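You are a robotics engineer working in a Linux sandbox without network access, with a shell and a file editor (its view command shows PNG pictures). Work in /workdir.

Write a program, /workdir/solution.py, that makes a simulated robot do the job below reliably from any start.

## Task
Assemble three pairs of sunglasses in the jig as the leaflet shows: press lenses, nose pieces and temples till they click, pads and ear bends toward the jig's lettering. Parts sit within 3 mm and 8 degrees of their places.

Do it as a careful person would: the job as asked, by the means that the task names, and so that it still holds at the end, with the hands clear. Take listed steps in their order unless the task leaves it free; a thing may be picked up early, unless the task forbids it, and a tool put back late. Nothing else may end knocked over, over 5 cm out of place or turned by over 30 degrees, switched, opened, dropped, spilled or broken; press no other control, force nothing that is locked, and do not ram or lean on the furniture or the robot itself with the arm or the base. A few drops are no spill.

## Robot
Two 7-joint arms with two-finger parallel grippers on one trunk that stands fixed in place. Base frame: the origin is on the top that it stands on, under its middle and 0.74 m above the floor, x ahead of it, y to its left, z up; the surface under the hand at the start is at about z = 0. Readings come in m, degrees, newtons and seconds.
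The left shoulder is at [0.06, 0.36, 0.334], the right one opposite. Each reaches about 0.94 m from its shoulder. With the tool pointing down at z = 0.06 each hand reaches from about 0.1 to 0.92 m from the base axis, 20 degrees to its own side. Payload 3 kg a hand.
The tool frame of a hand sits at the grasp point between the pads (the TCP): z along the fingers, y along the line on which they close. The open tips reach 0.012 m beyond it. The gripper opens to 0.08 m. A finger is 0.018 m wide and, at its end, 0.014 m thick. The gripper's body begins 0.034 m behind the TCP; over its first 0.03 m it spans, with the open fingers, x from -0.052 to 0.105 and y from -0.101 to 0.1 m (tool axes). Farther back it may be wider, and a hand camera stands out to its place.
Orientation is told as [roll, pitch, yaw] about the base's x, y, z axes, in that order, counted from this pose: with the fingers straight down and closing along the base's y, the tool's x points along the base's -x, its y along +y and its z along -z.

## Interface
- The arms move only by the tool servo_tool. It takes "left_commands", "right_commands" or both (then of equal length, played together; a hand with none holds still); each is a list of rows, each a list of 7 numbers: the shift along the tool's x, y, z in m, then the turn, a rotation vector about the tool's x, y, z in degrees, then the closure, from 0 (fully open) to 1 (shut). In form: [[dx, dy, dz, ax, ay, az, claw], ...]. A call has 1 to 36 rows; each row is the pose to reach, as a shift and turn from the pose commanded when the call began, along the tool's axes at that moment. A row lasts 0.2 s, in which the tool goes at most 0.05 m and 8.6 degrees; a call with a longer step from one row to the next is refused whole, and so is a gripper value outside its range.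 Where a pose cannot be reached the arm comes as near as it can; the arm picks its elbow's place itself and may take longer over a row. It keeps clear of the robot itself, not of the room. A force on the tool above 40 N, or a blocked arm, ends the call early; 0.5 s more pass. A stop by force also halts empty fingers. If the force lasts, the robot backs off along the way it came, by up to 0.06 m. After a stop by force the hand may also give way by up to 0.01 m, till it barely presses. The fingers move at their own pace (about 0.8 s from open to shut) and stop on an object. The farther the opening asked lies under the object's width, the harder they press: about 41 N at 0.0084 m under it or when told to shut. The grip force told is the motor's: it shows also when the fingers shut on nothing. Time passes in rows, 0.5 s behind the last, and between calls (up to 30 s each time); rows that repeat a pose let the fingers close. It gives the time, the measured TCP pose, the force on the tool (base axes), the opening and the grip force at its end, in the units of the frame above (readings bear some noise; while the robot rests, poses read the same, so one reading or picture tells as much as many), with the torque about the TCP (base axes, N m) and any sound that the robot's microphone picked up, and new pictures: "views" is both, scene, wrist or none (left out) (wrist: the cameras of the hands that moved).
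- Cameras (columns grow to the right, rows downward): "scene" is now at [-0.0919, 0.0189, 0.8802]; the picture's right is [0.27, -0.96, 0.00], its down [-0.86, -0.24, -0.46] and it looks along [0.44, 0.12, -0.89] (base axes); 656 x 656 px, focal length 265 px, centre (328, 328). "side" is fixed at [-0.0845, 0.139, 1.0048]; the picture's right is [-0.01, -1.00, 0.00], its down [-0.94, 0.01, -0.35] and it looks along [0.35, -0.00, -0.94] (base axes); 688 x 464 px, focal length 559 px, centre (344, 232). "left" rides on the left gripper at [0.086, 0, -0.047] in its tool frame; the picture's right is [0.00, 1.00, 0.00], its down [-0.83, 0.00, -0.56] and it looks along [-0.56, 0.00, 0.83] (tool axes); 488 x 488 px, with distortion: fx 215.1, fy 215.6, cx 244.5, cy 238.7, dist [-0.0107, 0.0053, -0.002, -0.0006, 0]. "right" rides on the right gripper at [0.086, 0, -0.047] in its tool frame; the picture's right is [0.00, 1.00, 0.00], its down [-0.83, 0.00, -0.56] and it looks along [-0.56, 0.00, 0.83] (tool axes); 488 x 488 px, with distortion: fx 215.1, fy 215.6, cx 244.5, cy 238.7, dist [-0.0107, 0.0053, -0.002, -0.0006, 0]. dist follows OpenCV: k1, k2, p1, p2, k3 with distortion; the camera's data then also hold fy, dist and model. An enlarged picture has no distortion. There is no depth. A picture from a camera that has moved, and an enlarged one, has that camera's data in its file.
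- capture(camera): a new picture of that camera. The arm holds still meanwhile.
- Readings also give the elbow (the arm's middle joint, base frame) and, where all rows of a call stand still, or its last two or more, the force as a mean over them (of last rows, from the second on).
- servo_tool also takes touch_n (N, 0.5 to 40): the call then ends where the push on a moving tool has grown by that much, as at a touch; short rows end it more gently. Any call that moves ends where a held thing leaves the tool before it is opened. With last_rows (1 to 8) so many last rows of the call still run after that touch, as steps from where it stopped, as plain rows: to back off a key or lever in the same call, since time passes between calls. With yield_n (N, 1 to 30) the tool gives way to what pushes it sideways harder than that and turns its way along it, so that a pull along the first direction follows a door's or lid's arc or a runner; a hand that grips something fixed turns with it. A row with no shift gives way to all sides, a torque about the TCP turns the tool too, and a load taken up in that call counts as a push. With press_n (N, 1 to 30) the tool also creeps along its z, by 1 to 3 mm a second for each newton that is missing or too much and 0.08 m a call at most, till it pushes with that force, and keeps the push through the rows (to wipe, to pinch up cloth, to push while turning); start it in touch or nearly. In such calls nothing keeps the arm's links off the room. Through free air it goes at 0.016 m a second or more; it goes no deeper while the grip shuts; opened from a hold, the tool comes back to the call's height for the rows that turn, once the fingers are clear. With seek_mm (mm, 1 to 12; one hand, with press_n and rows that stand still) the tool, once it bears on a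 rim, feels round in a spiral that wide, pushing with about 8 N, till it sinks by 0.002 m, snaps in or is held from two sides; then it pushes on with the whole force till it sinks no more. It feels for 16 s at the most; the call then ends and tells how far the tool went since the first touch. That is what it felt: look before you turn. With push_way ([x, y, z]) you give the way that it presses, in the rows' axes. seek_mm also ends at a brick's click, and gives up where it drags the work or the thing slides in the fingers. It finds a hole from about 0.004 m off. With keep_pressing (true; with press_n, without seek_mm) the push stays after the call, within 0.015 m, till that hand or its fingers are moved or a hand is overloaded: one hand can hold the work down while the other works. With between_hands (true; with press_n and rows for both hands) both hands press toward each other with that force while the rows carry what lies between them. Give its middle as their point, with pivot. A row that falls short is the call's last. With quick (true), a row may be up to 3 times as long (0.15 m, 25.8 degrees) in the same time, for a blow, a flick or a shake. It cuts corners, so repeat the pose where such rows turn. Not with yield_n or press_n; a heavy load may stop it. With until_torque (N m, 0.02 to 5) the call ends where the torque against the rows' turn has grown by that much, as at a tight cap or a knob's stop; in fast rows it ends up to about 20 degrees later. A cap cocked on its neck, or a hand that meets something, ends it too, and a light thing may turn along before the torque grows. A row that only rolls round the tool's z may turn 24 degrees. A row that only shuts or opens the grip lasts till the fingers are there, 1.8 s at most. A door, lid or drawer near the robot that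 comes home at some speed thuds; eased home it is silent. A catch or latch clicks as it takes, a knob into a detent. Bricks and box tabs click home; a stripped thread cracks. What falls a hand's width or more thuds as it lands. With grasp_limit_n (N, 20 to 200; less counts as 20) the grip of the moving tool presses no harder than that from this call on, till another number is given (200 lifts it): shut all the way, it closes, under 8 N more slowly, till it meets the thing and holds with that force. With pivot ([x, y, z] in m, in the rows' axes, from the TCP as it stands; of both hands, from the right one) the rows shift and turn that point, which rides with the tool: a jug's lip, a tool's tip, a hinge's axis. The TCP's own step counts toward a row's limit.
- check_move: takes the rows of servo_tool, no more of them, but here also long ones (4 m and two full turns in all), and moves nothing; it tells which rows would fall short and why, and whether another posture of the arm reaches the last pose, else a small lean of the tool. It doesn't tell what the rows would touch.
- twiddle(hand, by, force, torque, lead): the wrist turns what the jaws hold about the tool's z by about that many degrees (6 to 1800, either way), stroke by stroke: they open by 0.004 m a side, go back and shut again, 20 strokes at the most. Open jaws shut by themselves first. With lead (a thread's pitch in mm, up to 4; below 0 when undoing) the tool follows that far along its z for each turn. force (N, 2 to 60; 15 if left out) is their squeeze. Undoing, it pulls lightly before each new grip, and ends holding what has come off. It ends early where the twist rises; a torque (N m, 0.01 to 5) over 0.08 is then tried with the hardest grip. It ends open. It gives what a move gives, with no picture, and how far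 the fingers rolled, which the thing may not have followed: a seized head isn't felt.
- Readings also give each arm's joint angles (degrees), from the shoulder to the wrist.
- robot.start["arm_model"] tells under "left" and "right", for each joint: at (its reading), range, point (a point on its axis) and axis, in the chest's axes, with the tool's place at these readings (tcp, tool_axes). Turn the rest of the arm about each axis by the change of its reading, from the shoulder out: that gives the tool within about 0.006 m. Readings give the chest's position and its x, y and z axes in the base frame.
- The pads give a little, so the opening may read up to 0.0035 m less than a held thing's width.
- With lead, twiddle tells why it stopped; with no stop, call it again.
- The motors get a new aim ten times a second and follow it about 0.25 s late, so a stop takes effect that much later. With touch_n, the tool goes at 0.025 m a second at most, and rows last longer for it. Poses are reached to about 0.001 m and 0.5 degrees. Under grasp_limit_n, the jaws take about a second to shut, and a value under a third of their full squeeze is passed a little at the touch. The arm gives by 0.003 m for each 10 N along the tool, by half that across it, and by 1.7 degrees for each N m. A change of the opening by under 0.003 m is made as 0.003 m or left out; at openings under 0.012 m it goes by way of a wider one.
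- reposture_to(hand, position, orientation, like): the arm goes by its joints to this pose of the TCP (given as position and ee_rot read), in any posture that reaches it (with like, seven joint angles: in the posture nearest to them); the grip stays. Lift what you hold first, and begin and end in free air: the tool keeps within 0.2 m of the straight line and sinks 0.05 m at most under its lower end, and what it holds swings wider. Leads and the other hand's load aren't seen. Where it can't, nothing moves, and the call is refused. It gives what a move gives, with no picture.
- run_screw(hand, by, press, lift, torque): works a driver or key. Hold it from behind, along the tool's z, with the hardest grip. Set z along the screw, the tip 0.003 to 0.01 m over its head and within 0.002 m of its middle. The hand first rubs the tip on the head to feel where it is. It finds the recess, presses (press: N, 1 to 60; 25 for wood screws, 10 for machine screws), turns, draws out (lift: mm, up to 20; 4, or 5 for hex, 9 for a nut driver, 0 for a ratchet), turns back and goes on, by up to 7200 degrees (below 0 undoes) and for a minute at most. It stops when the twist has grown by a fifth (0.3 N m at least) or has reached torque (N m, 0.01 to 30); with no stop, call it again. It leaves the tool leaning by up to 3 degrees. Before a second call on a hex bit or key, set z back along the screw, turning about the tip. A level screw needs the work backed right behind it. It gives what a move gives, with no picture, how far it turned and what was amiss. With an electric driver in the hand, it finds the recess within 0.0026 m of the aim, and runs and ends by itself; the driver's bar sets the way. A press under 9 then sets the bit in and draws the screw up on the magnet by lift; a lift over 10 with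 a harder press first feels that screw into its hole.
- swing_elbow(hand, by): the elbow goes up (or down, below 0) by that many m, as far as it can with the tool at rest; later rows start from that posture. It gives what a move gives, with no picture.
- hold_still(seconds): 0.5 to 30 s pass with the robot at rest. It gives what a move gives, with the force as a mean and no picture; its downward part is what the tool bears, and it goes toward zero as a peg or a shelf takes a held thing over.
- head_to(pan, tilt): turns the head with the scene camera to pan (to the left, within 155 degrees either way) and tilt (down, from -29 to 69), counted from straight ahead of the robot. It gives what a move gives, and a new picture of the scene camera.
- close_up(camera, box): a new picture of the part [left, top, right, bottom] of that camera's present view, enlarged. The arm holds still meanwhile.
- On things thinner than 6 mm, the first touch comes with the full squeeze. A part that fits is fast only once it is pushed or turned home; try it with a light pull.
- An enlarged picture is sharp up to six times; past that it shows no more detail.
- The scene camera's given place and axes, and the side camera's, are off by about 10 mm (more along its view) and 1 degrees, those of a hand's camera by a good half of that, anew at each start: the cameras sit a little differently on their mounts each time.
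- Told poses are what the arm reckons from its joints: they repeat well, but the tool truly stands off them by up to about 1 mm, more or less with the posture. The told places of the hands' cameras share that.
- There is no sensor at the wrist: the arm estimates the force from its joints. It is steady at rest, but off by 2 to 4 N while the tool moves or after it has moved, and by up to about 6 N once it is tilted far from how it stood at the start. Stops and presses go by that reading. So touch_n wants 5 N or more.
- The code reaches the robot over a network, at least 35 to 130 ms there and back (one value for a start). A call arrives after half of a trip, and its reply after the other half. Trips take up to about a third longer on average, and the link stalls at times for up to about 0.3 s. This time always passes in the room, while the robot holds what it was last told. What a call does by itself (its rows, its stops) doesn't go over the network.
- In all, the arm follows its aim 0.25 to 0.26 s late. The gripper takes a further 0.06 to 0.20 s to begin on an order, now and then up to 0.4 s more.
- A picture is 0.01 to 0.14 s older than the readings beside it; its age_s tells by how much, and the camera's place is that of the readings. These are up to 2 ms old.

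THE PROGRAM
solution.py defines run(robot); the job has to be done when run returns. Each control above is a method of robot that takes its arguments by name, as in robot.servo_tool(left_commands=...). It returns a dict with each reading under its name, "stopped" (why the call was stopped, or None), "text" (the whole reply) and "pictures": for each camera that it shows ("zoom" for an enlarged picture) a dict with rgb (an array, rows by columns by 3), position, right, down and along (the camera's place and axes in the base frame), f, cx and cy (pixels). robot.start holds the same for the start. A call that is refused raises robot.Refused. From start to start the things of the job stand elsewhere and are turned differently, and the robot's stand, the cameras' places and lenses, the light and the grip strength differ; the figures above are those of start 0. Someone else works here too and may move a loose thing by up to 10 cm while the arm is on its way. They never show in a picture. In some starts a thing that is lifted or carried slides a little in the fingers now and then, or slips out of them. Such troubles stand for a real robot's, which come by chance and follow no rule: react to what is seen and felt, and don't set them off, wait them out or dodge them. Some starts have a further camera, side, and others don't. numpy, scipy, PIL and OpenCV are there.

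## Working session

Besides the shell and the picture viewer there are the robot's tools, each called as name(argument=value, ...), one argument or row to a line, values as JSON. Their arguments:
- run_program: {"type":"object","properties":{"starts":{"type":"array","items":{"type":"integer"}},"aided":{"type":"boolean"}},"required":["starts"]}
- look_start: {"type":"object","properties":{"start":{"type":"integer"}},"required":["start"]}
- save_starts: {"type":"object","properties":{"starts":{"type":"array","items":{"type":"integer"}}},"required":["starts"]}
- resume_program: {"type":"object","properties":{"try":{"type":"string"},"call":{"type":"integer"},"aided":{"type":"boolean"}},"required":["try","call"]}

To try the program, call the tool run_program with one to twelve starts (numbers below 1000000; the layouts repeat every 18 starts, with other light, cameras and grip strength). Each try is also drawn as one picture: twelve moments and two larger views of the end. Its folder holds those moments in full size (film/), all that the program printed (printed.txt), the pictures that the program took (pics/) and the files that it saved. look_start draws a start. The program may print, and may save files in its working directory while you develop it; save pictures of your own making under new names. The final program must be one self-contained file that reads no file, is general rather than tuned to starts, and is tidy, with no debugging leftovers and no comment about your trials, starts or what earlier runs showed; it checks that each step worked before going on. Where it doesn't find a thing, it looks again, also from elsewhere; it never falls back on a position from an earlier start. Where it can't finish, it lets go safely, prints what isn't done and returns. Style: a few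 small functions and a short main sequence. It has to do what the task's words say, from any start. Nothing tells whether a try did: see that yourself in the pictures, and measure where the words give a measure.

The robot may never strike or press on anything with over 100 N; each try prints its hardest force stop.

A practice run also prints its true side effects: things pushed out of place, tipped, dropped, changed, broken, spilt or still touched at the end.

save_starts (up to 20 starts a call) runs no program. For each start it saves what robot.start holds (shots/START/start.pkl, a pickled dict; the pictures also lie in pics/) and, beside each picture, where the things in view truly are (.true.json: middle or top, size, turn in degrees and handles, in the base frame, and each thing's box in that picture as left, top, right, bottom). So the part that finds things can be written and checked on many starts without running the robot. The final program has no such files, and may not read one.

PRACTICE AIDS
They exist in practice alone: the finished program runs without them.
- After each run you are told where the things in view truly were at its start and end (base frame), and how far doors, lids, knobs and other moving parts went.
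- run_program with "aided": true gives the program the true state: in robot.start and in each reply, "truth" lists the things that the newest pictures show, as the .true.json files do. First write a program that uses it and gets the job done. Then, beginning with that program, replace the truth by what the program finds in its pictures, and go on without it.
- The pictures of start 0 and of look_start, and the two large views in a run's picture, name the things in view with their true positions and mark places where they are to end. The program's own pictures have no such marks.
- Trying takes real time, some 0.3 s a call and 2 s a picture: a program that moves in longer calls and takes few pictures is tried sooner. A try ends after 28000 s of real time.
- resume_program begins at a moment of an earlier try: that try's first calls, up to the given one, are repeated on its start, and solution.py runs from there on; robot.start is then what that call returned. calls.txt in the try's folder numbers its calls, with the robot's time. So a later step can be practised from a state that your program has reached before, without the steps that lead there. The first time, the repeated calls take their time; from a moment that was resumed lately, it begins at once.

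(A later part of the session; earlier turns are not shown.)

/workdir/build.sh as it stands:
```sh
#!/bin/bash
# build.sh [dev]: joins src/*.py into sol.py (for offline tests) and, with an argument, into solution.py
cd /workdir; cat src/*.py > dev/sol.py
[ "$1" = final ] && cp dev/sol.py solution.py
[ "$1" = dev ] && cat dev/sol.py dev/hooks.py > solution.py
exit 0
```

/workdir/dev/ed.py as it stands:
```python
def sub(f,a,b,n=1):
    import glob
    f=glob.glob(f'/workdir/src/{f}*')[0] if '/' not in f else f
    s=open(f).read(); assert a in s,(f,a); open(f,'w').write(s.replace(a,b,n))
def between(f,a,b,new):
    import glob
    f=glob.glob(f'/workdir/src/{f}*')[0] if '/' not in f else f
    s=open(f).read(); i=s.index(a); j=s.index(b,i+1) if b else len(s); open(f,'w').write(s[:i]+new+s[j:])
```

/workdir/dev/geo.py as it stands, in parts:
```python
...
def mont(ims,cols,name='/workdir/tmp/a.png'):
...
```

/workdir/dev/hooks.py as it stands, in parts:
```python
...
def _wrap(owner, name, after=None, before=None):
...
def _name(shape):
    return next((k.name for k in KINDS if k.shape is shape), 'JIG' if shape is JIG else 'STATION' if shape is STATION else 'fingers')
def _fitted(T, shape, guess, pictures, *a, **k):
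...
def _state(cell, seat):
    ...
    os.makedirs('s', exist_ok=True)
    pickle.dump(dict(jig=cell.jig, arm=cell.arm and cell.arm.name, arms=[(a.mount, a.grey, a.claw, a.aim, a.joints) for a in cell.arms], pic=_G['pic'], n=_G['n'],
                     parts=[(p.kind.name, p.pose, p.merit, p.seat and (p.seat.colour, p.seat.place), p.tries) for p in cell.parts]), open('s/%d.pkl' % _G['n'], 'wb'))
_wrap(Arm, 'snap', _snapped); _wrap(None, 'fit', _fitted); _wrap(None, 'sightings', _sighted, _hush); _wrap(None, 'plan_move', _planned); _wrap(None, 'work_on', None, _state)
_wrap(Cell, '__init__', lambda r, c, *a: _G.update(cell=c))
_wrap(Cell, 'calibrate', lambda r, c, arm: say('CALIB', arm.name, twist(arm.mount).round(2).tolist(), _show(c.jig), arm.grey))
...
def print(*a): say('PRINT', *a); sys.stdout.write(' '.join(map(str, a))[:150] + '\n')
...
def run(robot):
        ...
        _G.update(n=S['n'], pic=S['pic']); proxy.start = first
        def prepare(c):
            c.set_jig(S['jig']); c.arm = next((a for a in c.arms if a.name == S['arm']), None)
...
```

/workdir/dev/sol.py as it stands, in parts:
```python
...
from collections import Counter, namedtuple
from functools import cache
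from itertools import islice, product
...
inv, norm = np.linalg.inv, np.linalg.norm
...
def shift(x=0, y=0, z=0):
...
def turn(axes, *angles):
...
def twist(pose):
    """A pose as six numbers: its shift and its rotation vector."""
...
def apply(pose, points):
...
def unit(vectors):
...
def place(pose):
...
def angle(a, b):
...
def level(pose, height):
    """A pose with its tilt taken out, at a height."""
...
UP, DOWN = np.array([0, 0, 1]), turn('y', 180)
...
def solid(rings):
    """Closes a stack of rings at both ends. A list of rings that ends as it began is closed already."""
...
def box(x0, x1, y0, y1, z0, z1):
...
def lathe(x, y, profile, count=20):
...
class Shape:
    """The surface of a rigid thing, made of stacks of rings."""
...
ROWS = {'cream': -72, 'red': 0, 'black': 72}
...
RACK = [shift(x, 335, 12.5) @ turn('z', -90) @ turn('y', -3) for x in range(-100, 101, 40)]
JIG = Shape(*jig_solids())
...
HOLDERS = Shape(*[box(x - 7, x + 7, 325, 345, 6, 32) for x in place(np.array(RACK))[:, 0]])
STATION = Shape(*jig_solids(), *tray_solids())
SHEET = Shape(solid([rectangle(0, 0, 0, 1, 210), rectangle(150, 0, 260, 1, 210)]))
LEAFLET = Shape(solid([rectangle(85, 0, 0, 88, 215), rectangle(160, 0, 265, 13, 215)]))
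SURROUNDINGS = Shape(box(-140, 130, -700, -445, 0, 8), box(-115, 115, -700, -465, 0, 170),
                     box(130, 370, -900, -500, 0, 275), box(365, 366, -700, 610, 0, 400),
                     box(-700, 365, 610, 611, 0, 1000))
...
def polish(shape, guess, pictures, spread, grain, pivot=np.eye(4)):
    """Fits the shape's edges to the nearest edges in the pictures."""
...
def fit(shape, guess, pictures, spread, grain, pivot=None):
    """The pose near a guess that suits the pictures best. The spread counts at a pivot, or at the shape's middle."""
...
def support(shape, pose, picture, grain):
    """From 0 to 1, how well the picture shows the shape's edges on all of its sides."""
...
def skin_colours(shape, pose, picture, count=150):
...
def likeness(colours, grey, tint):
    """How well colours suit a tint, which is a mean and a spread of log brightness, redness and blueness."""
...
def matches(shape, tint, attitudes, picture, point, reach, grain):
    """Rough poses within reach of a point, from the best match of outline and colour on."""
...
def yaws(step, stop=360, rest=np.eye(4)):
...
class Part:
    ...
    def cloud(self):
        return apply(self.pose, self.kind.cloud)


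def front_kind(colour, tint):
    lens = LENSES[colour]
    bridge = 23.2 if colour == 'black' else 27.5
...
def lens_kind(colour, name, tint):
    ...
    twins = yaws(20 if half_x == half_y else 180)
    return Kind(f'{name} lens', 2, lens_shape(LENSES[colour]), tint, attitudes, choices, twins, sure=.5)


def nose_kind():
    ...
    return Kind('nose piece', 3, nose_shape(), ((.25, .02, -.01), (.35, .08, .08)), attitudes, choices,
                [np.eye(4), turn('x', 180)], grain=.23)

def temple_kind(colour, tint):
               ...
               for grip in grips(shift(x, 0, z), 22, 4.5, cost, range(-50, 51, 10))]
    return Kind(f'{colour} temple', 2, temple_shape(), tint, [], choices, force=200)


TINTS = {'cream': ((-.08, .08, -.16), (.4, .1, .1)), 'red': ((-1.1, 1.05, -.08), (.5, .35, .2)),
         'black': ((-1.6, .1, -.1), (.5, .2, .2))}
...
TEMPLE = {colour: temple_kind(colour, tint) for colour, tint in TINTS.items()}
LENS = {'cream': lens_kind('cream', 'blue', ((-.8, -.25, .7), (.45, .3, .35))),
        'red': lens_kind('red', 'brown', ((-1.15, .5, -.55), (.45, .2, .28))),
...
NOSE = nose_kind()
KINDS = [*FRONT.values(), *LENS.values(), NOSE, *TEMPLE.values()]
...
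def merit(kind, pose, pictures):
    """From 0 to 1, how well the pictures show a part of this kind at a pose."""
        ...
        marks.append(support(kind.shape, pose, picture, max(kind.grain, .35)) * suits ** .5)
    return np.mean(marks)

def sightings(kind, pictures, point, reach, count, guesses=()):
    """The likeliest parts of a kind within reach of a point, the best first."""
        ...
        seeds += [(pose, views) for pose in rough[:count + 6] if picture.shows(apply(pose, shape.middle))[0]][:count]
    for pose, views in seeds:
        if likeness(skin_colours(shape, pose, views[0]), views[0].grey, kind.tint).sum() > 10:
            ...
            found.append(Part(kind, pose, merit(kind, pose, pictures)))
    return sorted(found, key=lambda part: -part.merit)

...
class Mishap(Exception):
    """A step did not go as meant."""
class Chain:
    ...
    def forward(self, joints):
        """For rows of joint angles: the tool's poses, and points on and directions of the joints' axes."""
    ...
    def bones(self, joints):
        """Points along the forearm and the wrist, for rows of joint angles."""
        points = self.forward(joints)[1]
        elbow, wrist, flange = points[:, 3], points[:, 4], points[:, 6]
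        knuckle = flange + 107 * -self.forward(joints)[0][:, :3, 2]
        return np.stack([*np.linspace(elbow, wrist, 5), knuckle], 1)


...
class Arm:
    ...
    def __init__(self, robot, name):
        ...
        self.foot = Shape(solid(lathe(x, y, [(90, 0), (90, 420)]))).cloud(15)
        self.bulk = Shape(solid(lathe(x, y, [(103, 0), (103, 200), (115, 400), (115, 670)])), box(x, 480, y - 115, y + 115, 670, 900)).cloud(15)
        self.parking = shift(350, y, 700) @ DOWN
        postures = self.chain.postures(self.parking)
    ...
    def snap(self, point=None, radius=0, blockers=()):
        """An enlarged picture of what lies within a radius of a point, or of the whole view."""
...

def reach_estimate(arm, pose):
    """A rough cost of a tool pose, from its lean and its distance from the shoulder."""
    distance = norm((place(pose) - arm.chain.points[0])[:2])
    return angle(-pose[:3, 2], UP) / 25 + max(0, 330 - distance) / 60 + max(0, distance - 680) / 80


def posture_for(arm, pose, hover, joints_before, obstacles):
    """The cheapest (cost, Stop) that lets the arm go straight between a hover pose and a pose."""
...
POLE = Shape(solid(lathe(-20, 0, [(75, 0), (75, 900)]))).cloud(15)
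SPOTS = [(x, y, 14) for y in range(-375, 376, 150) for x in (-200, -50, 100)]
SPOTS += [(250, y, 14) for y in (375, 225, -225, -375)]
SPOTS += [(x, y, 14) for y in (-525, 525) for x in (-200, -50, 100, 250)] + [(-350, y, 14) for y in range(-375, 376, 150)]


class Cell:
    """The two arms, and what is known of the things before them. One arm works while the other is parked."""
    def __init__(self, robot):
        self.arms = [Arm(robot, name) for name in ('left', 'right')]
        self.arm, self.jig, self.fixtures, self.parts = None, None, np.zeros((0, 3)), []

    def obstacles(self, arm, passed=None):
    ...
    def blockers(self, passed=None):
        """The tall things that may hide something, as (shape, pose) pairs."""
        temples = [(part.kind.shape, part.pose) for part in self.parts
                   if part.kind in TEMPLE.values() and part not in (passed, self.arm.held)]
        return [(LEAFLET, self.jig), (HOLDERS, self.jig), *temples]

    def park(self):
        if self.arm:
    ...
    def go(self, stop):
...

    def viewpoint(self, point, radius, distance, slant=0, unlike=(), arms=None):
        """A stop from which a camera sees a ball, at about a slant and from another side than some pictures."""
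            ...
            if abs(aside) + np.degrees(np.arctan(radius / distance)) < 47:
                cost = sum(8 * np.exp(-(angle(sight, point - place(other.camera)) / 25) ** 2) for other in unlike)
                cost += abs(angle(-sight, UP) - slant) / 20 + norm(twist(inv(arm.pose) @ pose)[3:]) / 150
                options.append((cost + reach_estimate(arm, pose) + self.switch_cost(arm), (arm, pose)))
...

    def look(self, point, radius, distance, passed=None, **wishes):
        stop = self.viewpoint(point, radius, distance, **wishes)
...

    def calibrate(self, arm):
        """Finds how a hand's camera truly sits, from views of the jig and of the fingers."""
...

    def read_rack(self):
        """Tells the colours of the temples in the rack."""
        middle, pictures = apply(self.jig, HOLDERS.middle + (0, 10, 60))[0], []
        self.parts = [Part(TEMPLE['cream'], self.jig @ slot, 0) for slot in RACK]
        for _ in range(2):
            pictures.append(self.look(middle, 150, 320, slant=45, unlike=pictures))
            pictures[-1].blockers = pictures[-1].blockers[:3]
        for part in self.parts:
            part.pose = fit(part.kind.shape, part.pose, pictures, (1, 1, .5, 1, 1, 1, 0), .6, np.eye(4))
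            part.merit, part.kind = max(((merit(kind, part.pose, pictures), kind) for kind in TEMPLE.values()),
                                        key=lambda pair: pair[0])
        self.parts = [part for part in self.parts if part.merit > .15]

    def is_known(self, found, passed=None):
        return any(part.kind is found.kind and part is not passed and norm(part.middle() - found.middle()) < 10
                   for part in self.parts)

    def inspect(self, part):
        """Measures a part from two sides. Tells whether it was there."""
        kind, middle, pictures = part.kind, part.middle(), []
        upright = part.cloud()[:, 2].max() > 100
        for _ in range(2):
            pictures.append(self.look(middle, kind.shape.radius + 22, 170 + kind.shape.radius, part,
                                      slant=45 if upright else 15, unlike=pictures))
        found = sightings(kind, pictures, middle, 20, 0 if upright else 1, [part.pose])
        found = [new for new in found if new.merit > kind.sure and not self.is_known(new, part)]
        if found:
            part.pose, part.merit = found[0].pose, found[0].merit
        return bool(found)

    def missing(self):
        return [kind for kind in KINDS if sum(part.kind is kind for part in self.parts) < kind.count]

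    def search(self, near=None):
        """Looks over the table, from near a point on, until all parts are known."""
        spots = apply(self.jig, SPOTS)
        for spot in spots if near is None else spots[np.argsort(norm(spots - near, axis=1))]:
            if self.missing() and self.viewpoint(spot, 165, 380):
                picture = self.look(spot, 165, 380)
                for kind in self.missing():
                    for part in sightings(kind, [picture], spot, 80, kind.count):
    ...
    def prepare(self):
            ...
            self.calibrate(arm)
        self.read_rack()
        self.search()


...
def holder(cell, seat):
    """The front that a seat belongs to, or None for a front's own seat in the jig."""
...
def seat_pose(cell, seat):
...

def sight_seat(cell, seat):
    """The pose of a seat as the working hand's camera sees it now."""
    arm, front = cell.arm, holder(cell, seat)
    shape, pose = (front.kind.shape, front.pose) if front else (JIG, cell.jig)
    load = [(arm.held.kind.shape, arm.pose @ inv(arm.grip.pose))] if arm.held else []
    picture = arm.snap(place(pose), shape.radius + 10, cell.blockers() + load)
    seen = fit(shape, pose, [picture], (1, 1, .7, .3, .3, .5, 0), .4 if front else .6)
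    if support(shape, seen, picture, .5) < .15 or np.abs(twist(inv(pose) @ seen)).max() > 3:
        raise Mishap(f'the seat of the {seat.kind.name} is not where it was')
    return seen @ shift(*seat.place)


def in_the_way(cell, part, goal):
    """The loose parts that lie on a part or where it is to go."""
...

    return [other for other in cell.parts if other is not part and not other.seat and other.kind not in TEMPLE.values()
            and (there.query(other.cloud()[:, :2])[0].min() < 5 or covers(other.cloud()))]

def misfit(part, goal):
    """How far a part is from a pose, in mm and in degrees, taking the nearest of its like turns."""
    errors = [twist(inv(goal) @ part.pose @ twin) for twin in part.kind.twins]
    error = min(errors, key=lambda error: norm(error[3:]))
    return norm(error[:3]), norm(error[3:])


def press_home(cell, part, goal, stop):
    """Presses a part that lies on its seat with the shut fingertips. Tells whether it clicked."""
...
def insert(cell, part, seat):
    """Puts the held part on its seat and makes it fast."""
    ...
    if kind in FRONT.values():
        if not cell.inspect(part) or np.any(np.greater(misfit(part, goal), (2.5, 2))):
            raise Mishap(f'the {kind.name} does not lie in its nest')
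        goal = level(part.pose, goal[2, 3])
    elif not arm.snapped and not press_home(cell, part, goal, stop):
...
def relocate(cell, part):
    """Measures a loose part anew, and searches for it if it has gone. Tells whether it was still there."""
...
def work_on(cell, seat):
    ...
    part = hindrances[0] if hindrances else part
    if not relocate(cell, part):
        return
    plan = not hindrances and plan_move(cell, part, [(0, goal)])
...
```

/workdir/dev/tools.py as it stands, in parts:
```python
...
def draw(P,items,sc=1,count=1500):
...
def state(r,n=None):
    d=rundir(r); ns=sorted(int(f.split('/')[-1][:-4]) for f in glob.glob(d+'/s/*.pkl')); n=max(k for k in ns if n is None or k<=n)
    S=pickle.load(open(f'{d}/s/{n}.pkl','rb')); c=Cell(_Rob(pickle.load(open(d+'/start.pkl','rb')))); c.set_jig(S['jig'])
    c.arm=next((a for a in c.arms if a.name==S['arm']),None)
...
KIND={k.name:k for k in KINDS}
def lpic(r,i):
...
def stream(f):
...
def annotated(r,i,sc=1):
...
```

View /workdir/tmp/a.png

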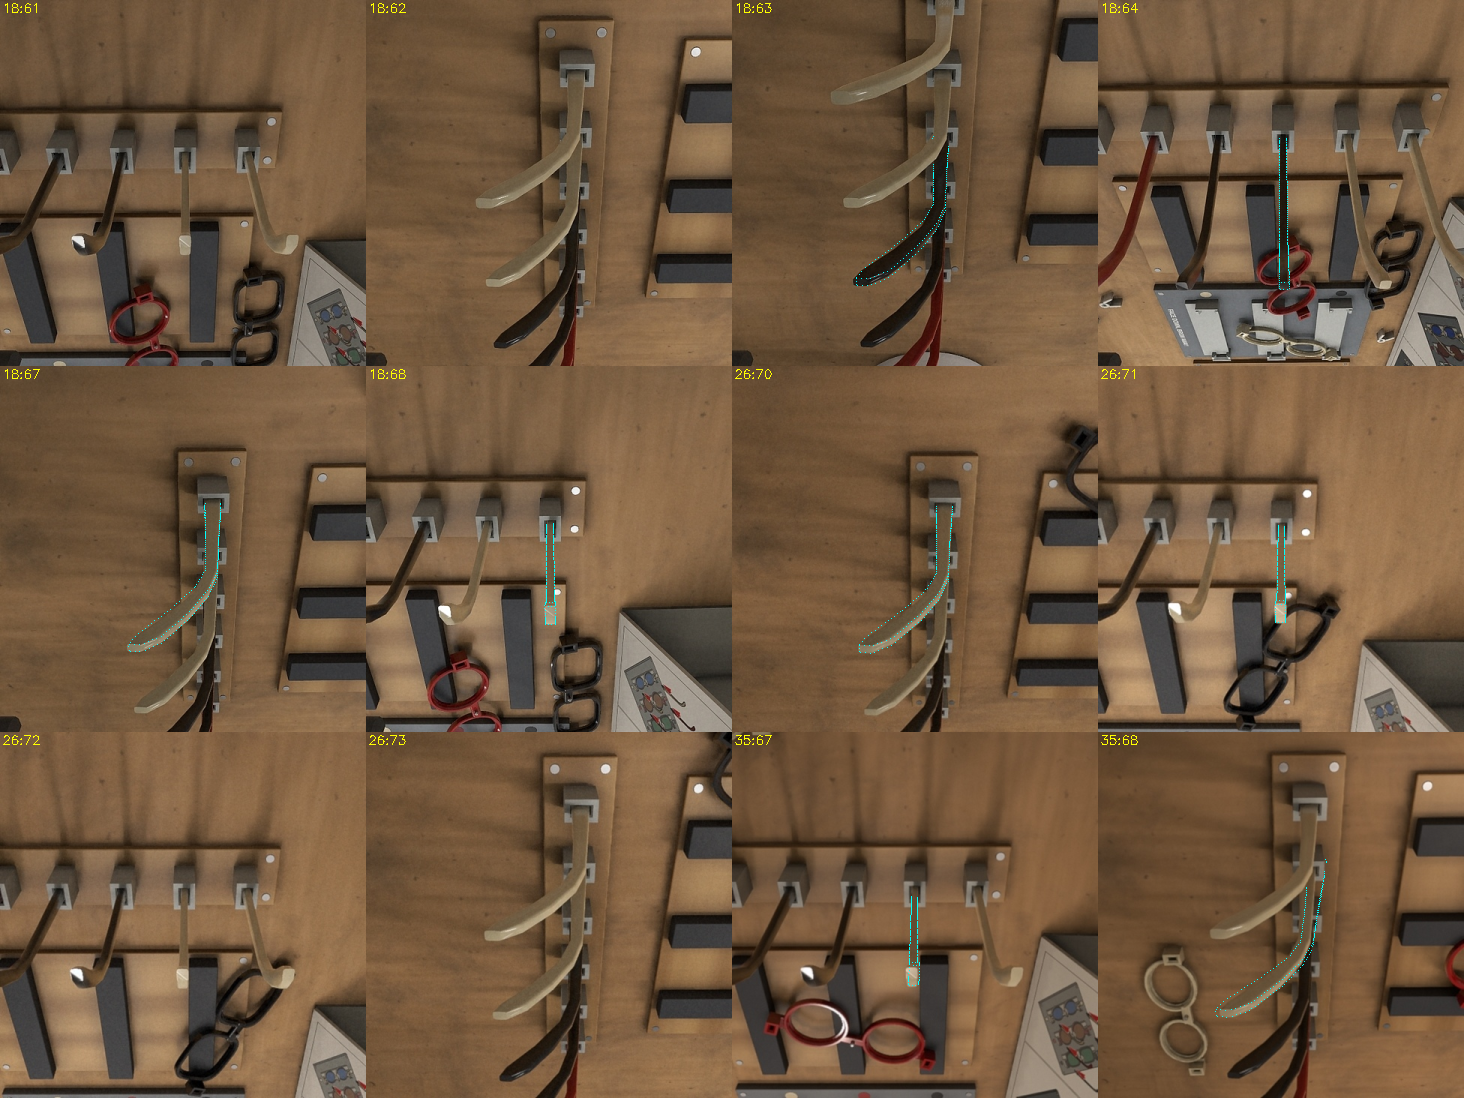

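```bash
cd /workdir && cat > tmp/l.py <<'E'
import sys; sys.path.insert(0,'/workdir/dev')
from tools import *
ims=[];lab=[]; C={c:[] for c in ROWS}; D=[]
for d in sorted(glob.glob('runs/022*')):
    F=[f for f in stream(d+'/fits.pkl') if 'temple' in f[0]][:6]
    P=[lpic(d,i) for i in F[0][1]]
    for p in P: p.blockers=p.blockers[:3]
    for f,c in zip(F,['red','red','black','black','cream','cream']):
        D.append(twist(inv(f[2])@f[3]))
        for p in P:
            col=skin_colours(TEMPLE[c].shape,f[3],p); l=np.log(col/p.grey+.03); C[c].append(l@np.array([[1/3,1,0],[1/3,-1,-1],[1/3,0,1]]))
    if len(ims)<8:
      for p in P: ims.append(draw(p,[(TEMPLE['red'].shape,f[3]) for f in F],.75,150))
print(np.mean(D,0),np.std(D,0),np.abs(D).max(0))
for c in C: print(c,np.percentile(np.vstack(C[c]),[10,25,50,75,90],axis=0).T)
mont(ims,4)
E
python tmp/l.py
```

```text
[ 0.15  0.1   0.3   0.03 -0.32 -0.14] [1.03 0.78 0.4  0.33 0.65 0.83] [4.13 2.92 1.32 0.92 2.11 2.3 ]
cream [[-0.59 -0.5  -0.35 -0.16 -0.03]
 [ 0.08  0.1   0.13  0.18  0.21]
 [-0.31 -0.27 -0.22 -0.18 -0.15]]
red [[-1.68 -1.49 -1.24 -0.97 -0.67]
 [ 0.37  0.58  0.88  1.05  1.17]
 [-0.52 -0.41 -0.3  -0.17 -0.04]]
black [[-1.93 -1.76 -1.52 -1.26 -0.87]
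 [ 0.06  0.17  0.26  0.31  0.37]
 [-0.57 -0.44 -0.32 -0.18 -0.05]]
```

View /workdir/tmp/a.png

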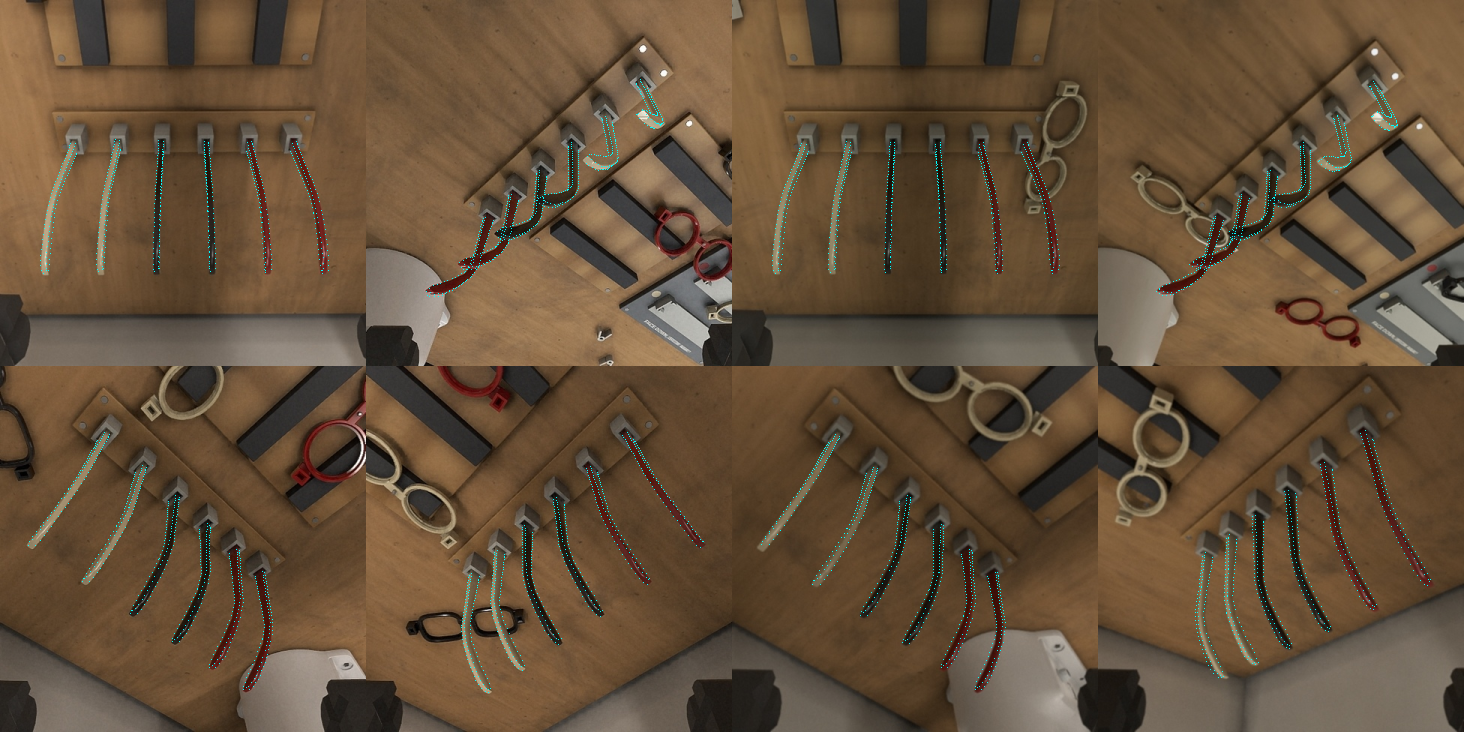

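```bash
cd /workdir && cat > tmp/e.py <<'E'
import sys; sys.path.insert(0,'/workdir/dev')
from ed import *
# parts
sub('40',"twins, sure=.5)","twins, sure=.36)")
sub('40',"[np.eye(4), turn('x', 180)], grain=.23)","[np.eye(4), turn('x', 180)], grain=.23, sure=.24)")
sub('40',"tint, [], choices, force=200)","tint, [], choices, sure=.2, force=200)")
between('40',"TINTS = {","LENS = {","""FRONT = {'cream': front_kind('cream', ((-.08, .08, -.16), (.4, .1, .1))),
         'red': front_kind('red', ((-1.1, 1.05, -.08), (.5, .35, .2))),
         'black': front_kind('black', ((-1.6, .1, -.1), (.5, .2, .2)))}
TEMPLE = {'cream': temple_kind('cream', ((-.25, .12, -.2), (.4, .08, .09))),
          'red': temple_kind('red', ((-1.2, .95, -.22), (.5, .35, .22))),
          'black': temple_kind('black', ((-1.55, .2, -.25), (.5, .18, .25)))}
""")
sub('40',"""        return apply(self.pose, self.kind.cloud)
""","""        return apply(self.pose, self.kind.cloud)

    def stands(self):
        return self.cloud()[:, 2].max() > 130
""")
# arms
sub('50',"""        points = self.forward(joints)[1]
        elbow, wrist, flange = points[:, 3], points[:, 4], points[:, 6]
        knuckle = flange + 107 * -self.forward(joints)[0][:, :3, 2]
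        return np.stack([*np.linspace(elbow, wrist, 5), knuckle], 1)
""","""        tools, points, _ = self.forward(joints)
        return np.stack([points[:, 2], *np.linspace(points[:, 3], points[:, 4], 5), points[:, 6] - 107 * tools[:, :3, 2],
                         points[:, 6]], 1)
""")
sub('50','"""Points along the forearm and the wrist,','"""Points from the elbow to the wrist,')
sub('50',"""        self.bulk = Shape(solid(lathe(x, y, [(103, 0), (103, 200), (115, 400), (115, 670)])), box(x, 480, y - 115, y + 115, 670, 900)).cloud(15)
""","""        self.bulk = Shape(solid(lathe(x, y, [(103, 0), (103, 170), (135, 270), (135, 670)])),
                          box(x, 480, y - 115, y + 115, 670, 900)).cloud(15)
""")
# plan
between('60',"def reach_estimate","def posture_for",'''def reach_estimate(arm, pose):
    """A rough cost of a tool pose, from its lean and its distances from the two shoulders."""
    own, other = (norm(place(pose)[:2] - arm.chain.points[0, :2] * (1, side)) for side in (1, -1))
    return angle(-pose[:3, 2], UP) / 25 + max(0, 330 - own) / 60 + max(0, own - 680) / 80 + max(0, 330 - other) / 60


''')
# cell
between('70',"SPOTS = [","class Cell",'''SPOTS = [(x, y, 14) for y in range(-375, 376, 150) for x in (-200, -50, 100)]
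SPOTS += [(250, y, 14) for y in (375, 225, -225, -375)] + [(x, 510, 14) for x in (-200, -50, 100, 250)]
SPOTS += [(-330, y, 14) for y in range(-375, 511, 150)]


''')
sub('70',"""        self.arm, self.jig, self.fixtures, self.parts = None, None, np.zeros((0, 3)), []
""","""        self.arm, self.jig, self.leaflet, self.fixtures = None, None, None, np.zeros((0, 3))
        self.parts = []
""")
between('70',"        temples = [(part.kind.shape","    def park",'''        temples = [(part.kind.shape, part.pose) for part in self.parts
                   if part.stands() and part not in (passed, self.arm.held)]
        return [(LEAFLET, self.jig @ self.leaflet), (HOLDERS, self.jig), *temples]

''')
between('70',"    def look(","    def calibrate",'''    def look(self, point, radius, distance, passed=None, unlike=(), **wishes):
        """Brings a camera to a ball and takes a picture of it."""
        unlike = [picture.camera for picture in unlike]
        for _ in range(3):
            stop = self.viewpoint(point, radius, distance, unlike=unlike, **wishes)
            if not stop:
                break
            try:
                self.go(stop)
                return self.arm.snap(point, radius, self.blockers(passed))
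            except Mishap:
                unlike.append(stop.pose @ stop.arm.camera)
        raise Mishap('no camera can be brought to a place')

    def set_jig(self, pose):
        self.jig = pose
        cloud = np.vstack([STATION.cloud(3), HOLDERS.cloud(3), SURROUNDINGS.cloud(15), apply(self.leaflet, LEAFLET.cloud(6))])
        self.fixtures = apply(pose, cloud[cloud[:, 2] > 1])

    def find_station(self):
        """Finds the jig with its trays, and the leaflet behind it, in views from high up."""
        pictures, found = [], []
        for y in (100, -100, 300, -300):
            point = np.array([430, y, 10])
            self.go(self.viewpoint(point, 500, 550))
            pictures.append(self.arm.snap())
            for pose in matches(STATION, (0, 9), yaws(4), pictures[-1], point, 350, 4)[:3]:
                pose = fit(STATION, pose, pictures[-1:], (6, 6, 6, 1, 1, 2, 6), 2)
                found.append((support(STATION, pose, pictures[-1], 2), pose))
            mark, pose = max(found, key=lambda pair: pair[0])
            if mark > .45 and y < 0:
                break
        if mark < .3:
            raise Mishap('the jig was not found')
        sheets = [fit(SHEET, pose @ shift(160, y), pictures, (10, 20, 1, .3, .3, 3, 0), 2.5, np.eye(4)) for y in (-40, 0, 40)]
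        sheet = max(sheets, key=lambda sheet: sum(support(SHEET, sheet, picture, 2.5) for picture in pictures))
        self.leaflet = level(inv(pose) @ sheet, 0)
        self.set_jig(level(pose, 0))
        self.parts = [Part(TEMPLE['cream'], self.jig @ slot, 0) for slot in RACK]

''')
sub('70',"point - place(other.camera)) / 25)","point - place(other)) / 25)")
between('70',"    def read_rack","    def prepare",'''    def read_rack(self):
        """Tells which temples stand in the rack."""
        middle, pictures = apply(self.jig, HOLDERS.middle + (0, 10, 60))[0], []
        for _ in range(2):
            pictures.append(self.look(middle, 150, 320, slant=45, unlike=pictures))
            pictures[-1].blockers = pictures[-1].blockers[:3]
        self.parts = [part for part in self.parts if part.seat or not part.stands()]
        for slot in RACK:
            pose = fit(TEMPLE['cream'].shape, self.jig @ slot, pictures, (.4, .4, .3, .7, .7, .7, 0), .6, np.eye(4))
            part = max((Part(kind, pose, merit(kind, pose, pictures)) for kind in TEMPLE.values()), key=lambda part: part.merit)
            if part.merit > part.kind.sure:
                self.parts.append(part)

    def is_known(self, found, passed=None):
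        return any(part.kind is found.kind and part is not passed and norm(part.middle() - found.middle()) < 10
                   for part in self.parts)

    def inspect(self, part):
        """Measures a lying part from two sides. Tells whether it was there."""
        kind, middle, pictures = part.kind, part.middle(), []
        for _ in range(2):
            pictures.append(self.look(middle, kind.shape.radius + 22, 170 + kind.shape.radius, part, pictures, slant=15))
        found = sightings(kind, pictures, middle, 20, 1, [part.pose])
        found = [new for new in found if new.merit > kind.sure and not self.is_known(new, part)]
        if found:
            part.pose, part.merit = found[0].pose, found[0].merit
        return bool(found)

    def missing(self):
        return [kind for kind in KINDS if sum(part.kind is kind for part in self.parts) < kind.count]

    def scan(self, spot):
        """Looks for the missing parts round a spot, and more closely at those that are unclear or tilted."""
        picture = self.look(spot, 165, 380)
        for kind in self.missing():
            doubted = []
            for part in sightings(kind, [picture], spot, 80, kind.count):
                fresh = all(norm(part.middle() - middle) > 15 for middle in doubted) and not self.is_known(part)
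                if fresh and part.merit > .6 * kind.sure and kind in self.missing():
                    doubted.append(part.middle())
                    if part.merit > 1.4 * kind.sure and abs(part.pose[2, 2]) > .95 or self.inspect(part):
                        self.parts.append(part)

    def search(self, near=None):
        """Looks over the table, from near a point on, until all parts are known."""
        if set(self.missing()) & set(TEMPLE.values()):
            self.read_rack()
        spots = apply(self.jig, SPOTS)
        for spot in spots if near is None else spots[np.argsort(norm(spots - near, axis=1))]:
            if self.missing() and spot[0] > 0:
                with suppress(Mishap):
                    self.scan(spot)

''')
sub('70',"""        self.read_rack()
        self.search()
""","""        self.search()
""")
sub('10',"from functools","from contextlib import suppress\nfrom functools")
# job
between('80',"def sight_seat","def in_the_way",'''def sight_seat(cell, seat):
    """The pose of a seat as the working hand's camera sees it now."""
    arm, front = cell.arm, holder(cell, seat)
    shape, pose = (front.kind.shape, front.pose) if front else (JIG, cell.jig)
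    load = [(arm.held.kind.shape, arm.pose @ inv(arm.grip.pose))] if arm.held else []
    picture = arm.snap(place(pose), shape.radius + 10, cell.blockers() + load)
    seen = polish(shape, pose, [picture], (.7, .7, .3, .15, .15, .3, 0), .4 if front else .6)
    return (seen if support(shape, seen, picture, .5) > .4 else pose) @ shift(*seat.place)


''')
between('80',"def misfit","def press_home",'''def misfit(part, goal):
    """How far any point of a part is from where it would be at a pose."""
    return min(norm(apply(part.pose @ twin, part.kind.cloud) - apply(goal, part.kind.cloud), axis=1).max()
               for twin in part.kind.twins)


''')
sub('80',"np.any(np.greater(misfit(part, goal), (2.5, 2)))","misfit(part, goal) > 3.5")
sub('80',"goal = level(part.pose, goal[2, 3])","goal = level(part.pose, seat_pose(cell, seat)[2, 3])")
sub('80',"    if not relocate(cell, part):\n        return","    if not part.stands() and not relocate(cell, part):\n        return")
sub('80',"and other.kind not in TEMPLE.values()","and not other.stands()")
E
python tmp/e.py
python - <<'E'
import sys; sys.path.insert(0,'/workdir/dev')
from ed import *
sub('/workdir/dev/hooks.py',"'STATION' if shape is STATION else","'STATION' if shape is STATION else 'SHEET' if shape is SHEET else")
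sub('/workdir/dev/hooks.py',"dict(jig=cell.jig,","dict(jig=cell.jig, leaflet=cell.leaflet,")
sub('/workdir/dev/hooks.py',"c.set_jig(S['jig'])","c.leaflet = S['leaflet']; c.set_jig(S['jig'])")
sub('/workdir/dev/hooks.py',"_wrap(Cell, '__init__'","""_wrap(None, 'polish', lambda T, shape, guess, pictures, *a, **k: sys._getframe(2).f_code.co_name == 'sight_seat' and _fitted(T, shape, guess, pictures, *a))
_wrap(Cell, '__init__'""")
sub('/workdir/dev/tools.py',"c.set_jig(S['jig'])","c.leaflet=S.get('leaflet',shift(160)); c.set_jig(S['jig'])")
E
./build.sh dev; sed -n '/def find_station/,/def calibrate/p' src/70* | tail -8; grep -v '   \. \|   pic' runs/022_start33/log.txt | grep 'sight nose' | cut -c16-150
```

```text
            raise Mishap('the jig was not found')
        sheets = [fit(SHEET, pose @ shift(160, y), pictures, (10, 20, 1, .3, .3, 3, 0), 2.5, np.eye(4)) for y in (-40, 0, 40)]
        sheet = max(sheets, key=lambda sheet: sum(support(SHEET, sheet, picture, 2.5) for picture in pictures))
        self.leaflet = level(inv(pose) @ sheet, 0)
        self.set_jig(level(pose, 0))
        self.parts = [Part(TEMPLE['cream'], self.jig @ slot, 0) for slot in RACK]

    def calibrate(self, arm):
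   sight nose piece [20] 0.37 0.10 0.04 0.02 0.02 [-136.  -380.8    4.3][ -0.1   0.6 -84.5] TRUE d[ 0.9  0.6 -0.4] tilt 0
   sight nose piece [21, 22] 0.30 0.27 0.12 [-137.7 -381.3    5.6][-14.3 -11.6 -81.7] TRUE d[-1.  -0.  -0.2] tilt 0
   sight nose piece [27] 0.21 0.13 0.11 0.09 0.09 0.08 [  75.3 -161.8   12.8][ 89.1   7.  -70.5] TRUE d[-67.1 -63.4   8.6] tilt 0
   sight nose piece [30] 0.51 0.09 0.04 0.03 [-154.6  -61.7    6. ][   3.6    4.9 -148.3] TRUE d[-291.2   34.3    1.6] tilt 0
   sight nose piece [31] 0.15 0.13 0.12 0.12 0.10 0.09 [-12.7 -58.9  36. ][81.9  0.5 94.5] TRUE d[-153.2   29.6   31.3] tilt 0
   sight nose piece [34, 35] 0.11 0.06 0.04 [  7.1 -70.1  34.5][87.3 10.8 -3.7] TRUE d[-138.8   23.7   30.7] tilt 0
   sight nose piece [36] 0.43 0.12 0.11 0.10 0.07 0.06 [140.3 -97.6  -4. ][  18.1   13.9 -167.3] TRUE d[ 4.2 -2.9 -7.6] tilt 0
   sight nose piece [48, 49] 0.32 0.23 0.10 [-137.5 -383.3    4.1][-13.2 -12.1 -82.3] TRUE d[-0.8 -2.  -1.7] tilt 0
   sight nose piece [62, 63] 0.36 0.35 0.12 [136.7 -93.1   5.2][   0.5   -0.7 -170.9] TRUE d[0.8 1.3 0.3] tilt 0
   sight nose piece [64, 65] 0.44 0.44 0.10 [-154.4  -61.     4.9][  -0.3    0.2 -149. ] TRUE d[-291.    35.     0.1] tilt 0
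```

```bash
cd /workdir && cat > tmp/l.py <<'E'
import sys; sys.path.insert(0,'/workdir/dev')
from tools import *
ims=[];lab=[]
for s,ids in ((33,(21,22,48,49)),(26,(46,47,64,65)),(24,(62,63)),(35,(57,58))):
    for i in ids:
        im=annotated(f'022_start{s}',i,1.5); ims.append(im[183:549,183:549]); lab.append(f'{s}:{i}')
mont(ims,4,labels=lab)
E
python tmp/l.py
```

```text
(no output)
```

View /workdir/tmp/a.png

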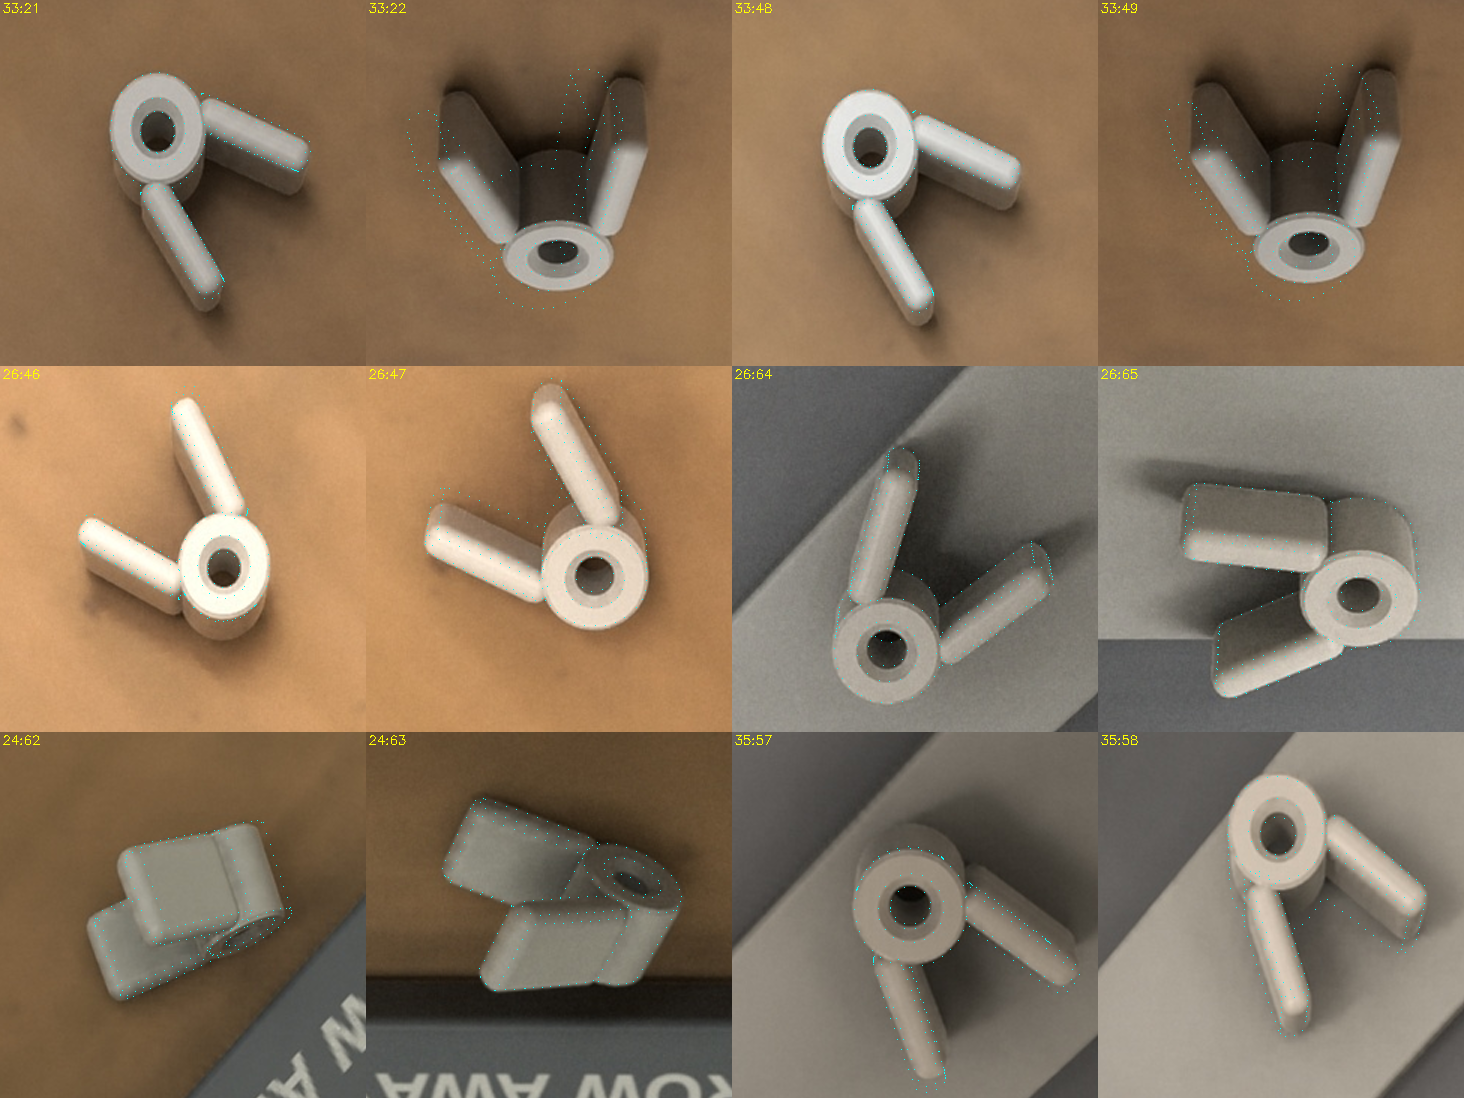

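```bash
cd /workdir && cat > tmp/l.py <<'E'
import sys; sys.path.insert(0,'/workdir/dev')
from tools import *
rows=[]
for d in sorted(glob.glob('runs/022*')):
    for name,ids,f in stream(d+'/sight.pkl'):
        if 'temple' not in name and len(ids)==2 and f and f[0][0]>.28:
            kind=KIND[name]; P=[lpic(d,i) for i in ids]; R=[];Ts=[]
            for p in P:
                F=sightings(kind,[p],apply(f[0][1],kind.shape.middle)[0],10,1 if name[0]=='n' else 0,[f[0][1]]) if name[0]=='n' else [Part(kind,fit(kind.shape,f[0][1],[p],(1,1,1,1,1,1,1),.4),0)]
                R.append((place(p.camera),unit(F[0].middle()-place(p.camera)))); Ts.append((angle(F[0].pose[:3,2],UP),F[0].merit))
            n=unit(np.cross(R[0][1],R[1][1])); miss=abs((R[0][0]-R[1][0])@n)
            rows.append((P[0].hand==P[1].hand,norm(twist(inv(P[0].tool)@P[1].tool)[3:]),angle(R[0][1],R[1][1]),miss))
            if name[0]=='n': print(d[-2:],ids,np.round(rows[-1],1),np.round(Ts,2).ravel())
r=np.array(rows,float)
for lo,hi in ((0,30),(30,60),(60,100),(100,181)):
    for same in (1,0):
        m=(r[:,0]==same)&(r[:,1]>=lo)&(r[:,1]<hi)
        if m.any(): print(lo,hi,same,m.sum(),'stereo %.0f miss mean %.2f max %.2f'%(r[m,2].mean(),r[m,3].mean(),r[m,3].max()))
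E
python tmp/l.py
```

```text
18 [49, 50] [  1.  134.7  34.    0.5] [15.42  0.51 21.84  0.43]
18 [53, 54] [ 1.  17.3 35.4  0.5] [18.78  0.39 16.85  0.5 ]
18 [55, 56] [ 1.  17.1 34.   0.8] [16.97  0.54 15.98  0.45]
19 [45, 46] [  1.  135.   46.7   0. ] [0.53 0.5  0.63 0.44]
19 [49, 50] [  1.  135.1  48.1   0.4] [31.83  0.38 18.07  0.52]
19 [61, 62] [ 1.  17.1 33.8  0.2] [13.94  0.47 17.96  0.54]
24 [46, 47] [  1.  135.2  49.    0.2] [0.84 0.59 0.5  0.42]
24 [60, 61] [ 1.  16.9 34.5  0.2] [17.79  0.62 17.15  0.54]
24 [62, 63] [ 0. 48. 46.  1.] [90.27  0.45 89.16  0.38]
26 [46, 47] [ 1.  17.2 34.4  0.1] [14.5   0.48 18.65  0.54]
26 [60, 61] [  1.  134.8  48.4   0.9] [17.65  0.55 36.02  0.27]
26 [64, 65] [  1.  134.8  49.4   0.7] [19.49  0.48 35.64  0.32]
33 [21, 22] [  1.  137.   39.9   2.5] [17.86  0.6   0.33  0.4 ]
33 [48, 49] [  0.  136.6  39.2   2.2] [17.31  0.58  0.48  0.41]
33 [62, 63] [ 1.  16.9 36.4  0.7] [17.18  0.59 19.52  0.59]
33 [64, 65] [ 1.  17.1 34.1  0.2] [18.2   0.54 16.57  0.53]
34 [32, 33] [  1.  135.2  48.9   0.1] [90.98  0.43 89.75  0.5 ]
35 [53, 54] [ 1.  17.2 35.3  0. ] [17.15  0.41 17.14  0.56]
35 [55, 56] [  1.  135.   49.2   0.5] [18.36  0.42  0.5   0.49]
35 [57, 58] [ 1.  17.  36.1  0.3] [15.61  0.43 19.54  0.55]
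0 30 1 9 stereo 35 miss mean 0.34 max 0.77
30 60 1 1 stereo 25 miss mean 0.05 max 0.05
30 60 0 2 stereo 40 miss mean 0.66 max 1.04
60 100 1 4 stereo 38 miss mean 0.16 max 0.47
100 181 1 57 stereo 48 miss mean 0.38 max 2.54
100 181 0 5 stereo 42 miss mean 0.79 max 2.17
```

```bash
cd /workdir && cat > tmp/l.py <<'E'
import sys; sys.path.insert(0,'/workdir/dev')
from tools import *
from importlib import import_module
sys.path.insert(0,'tmp'); sys.argv.append('x'); from i import true
kind=NOSE
for d in sorted(glob.glob('runs/022*')):
    for name,ids,f in stream(d+'/sight.pkl'):
        if 'nose' in name and len(ids)==2 and f and f[0][0]>.28:
            P=[lpic(d,i) for i in ids]; mid=apply(f[0][1],kind.shape.middle)[0]; o=''
            seeds=[(matches(kind.shape,kind.tint,a,p,np.r_[mid[:2],10],20,4*kind.grain)[0],sorted(P,key=lambda q:q is not p)) for p in P for a in kind.attitudes]
            for sp,g in (((2,2,2,1.5,1.5,8,7),.35),((2,2,2,6,6,8,7),.35),((2,2,2,15,15,8,7),.35),((2,2,2,8,8,8,7),.23)):
                F=[fit(kind.shape,T,V,sp,g) for T,V in seeds]
                S=[[support(kind.shape,T,p,.23) for p in P] for T in F]; k=np.argmax(np.prod(S,1))
                o+=' | %2.0f %.2f %.2f'%(angle(F[k][:3,2],UP),*S[k])
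            print(d[-2:],ids,o)
E
python tmp/l.py
```

```text
18 [49, 50]  |  1 0.57 0.33 |  1 0.57 0.33 |  1 0.55 0.32 |  1 0.64 0.30
18 [53, 54]  |  1 0.51 0.51 |  2 0.50 0.53 |  1 0.51 0.51 |  1 0.52 0.50
18 [55, 56]  |  0 0.56 0.43 |  1 0.57 0.43 |  1 0.57 0.44 |  1 0.51 0.47
19 [45, 46]  |  0 0.61 0.59 |  0 0.60 0.61 |  0 0.61 0.61 |  1 0.60 0.62
19 [49, 50]  |  1 0.60 0.59 |  1 0.58 0.62 |  1 0.59 0.59 |  1 0.60 0.60
19 [61, 62]  |  1 0.66 0.66 |  1 0.65 0.66 |  1 0.65 0.66 |  1 0.67 0.65
24 [46, 47]  |  1 0.61 0.58 |  0 0.62 0.59 |  0 0.62 0.58 |  0 0.63 0.60
24 [60, 61]  |  1 0.64 0.63 |  1 0.66 0.62 |  1 0.65 0.63 |  1 0.62 0.64
24 [62, 63]  | 90 0.27 0.46 | 90 0.25 0.50 | 90 0.25 0.50 | 90 0.26 0.51
26 [46, 47]  |  0 0.63 0.62 |  0 0.63 0.63 |  6 0.47 0.53 |  0 0.63 0.61
26 [60, 61]  |  1 0.52 0.40 |  1 0.50 0.41 |  2 0.52 0.40 |  2 0.56 0.37
26 [64, 65]  |  1 0.50 0.42 |  1 0.47 0.42 | 19 0.44 0.16 |  1 0.54 0.38
33 [21, 22]  |  1 0.12 0.58 |  1 0.62 0.11 | 18 0.52 0.13 |  0 0.17 0.58
33 [48, 49]  |  1 0.34 0.34 | 18 0.55 0.17 |  3 0.55 0.12 |  2 0.21 0.44
33 [62, 63]  |  0 0.43 0.50 |  4 0.47 0.42 |  1 0.43 0.51 | 18 0.25 0.58
33 [64, 65]  |  0 0.58 0.59 |  0 0.57 0.60 |  0 0.58 0.60 |  0 0.58 0.59
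34 [32, 33]  | 91 0.50 0.48 | 91 0.50 0.49 | 91 0.49 0.48 | 90 0.54 0.50
35 [53, 54]  |  1 0.52 0.53 |  1 0.52 0.53 |  6 0.43 0.44 |  1 0.50 0.54
35 [55, 56]  |  0 0.61 0.61 |  0 0.60 0.60 |  0 0.61 0.60 |  1 0.60 0.60
35 [57, 58]  |  1 0.55 0.49 | 13 0.44 0.31 | 13 0.43 0.30 |  1 0.57 0.47
```

```bash
cd /workdir && cat > tmp/e.py <<'E'
import sys; sys.path.insert(0,'/workdir/dev')
from ed import *
between('40',"    for pose, views in seeds:","    return sorted(found","""    for (pose, views), tilt in product(seeds, (1.5, 15)):
        if likeness(skin_colours(shape, pose, views[0]), views[0].grey, kind.tint).sum() > 10:
            pose = fit(shape, pose, views, (2, 2, 2, tilt, tilt, 8, 7), max(kind.grain, .35))
            found.append(Part(kind, pose, merit(kind, pose, pictures)))
""")
sub('40',"    return np.mean(marks)","    return np.prod(marks) ** (1 / len(marks))")
sub('70',"slant=0, unlike=(), arms=None):","slant=0, unlike=(), arms=None, turning=150):")
sub('70',"pose)[3:]) / 150","pose)[3:]) / turning")
sub('70',"""            pictures.append(self.look(middle, kind.shape.radius + 22, 170 + kind.shape.radius, part, pictures, slant=15))
""","""            pictures.append(self.look(middle, kind.shape.radius + 22, 170 + kind.shape.radius, part, pictures,
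                                      slant=15, turning=40 if pictures else 150))
""")
E
python tmp/e.py; ./build.sh dev; rm -f tmp/resume.txt; python -c "
import sys; sys.path.insert(0,'dev'); import sol"
```

```text
(no output)
```

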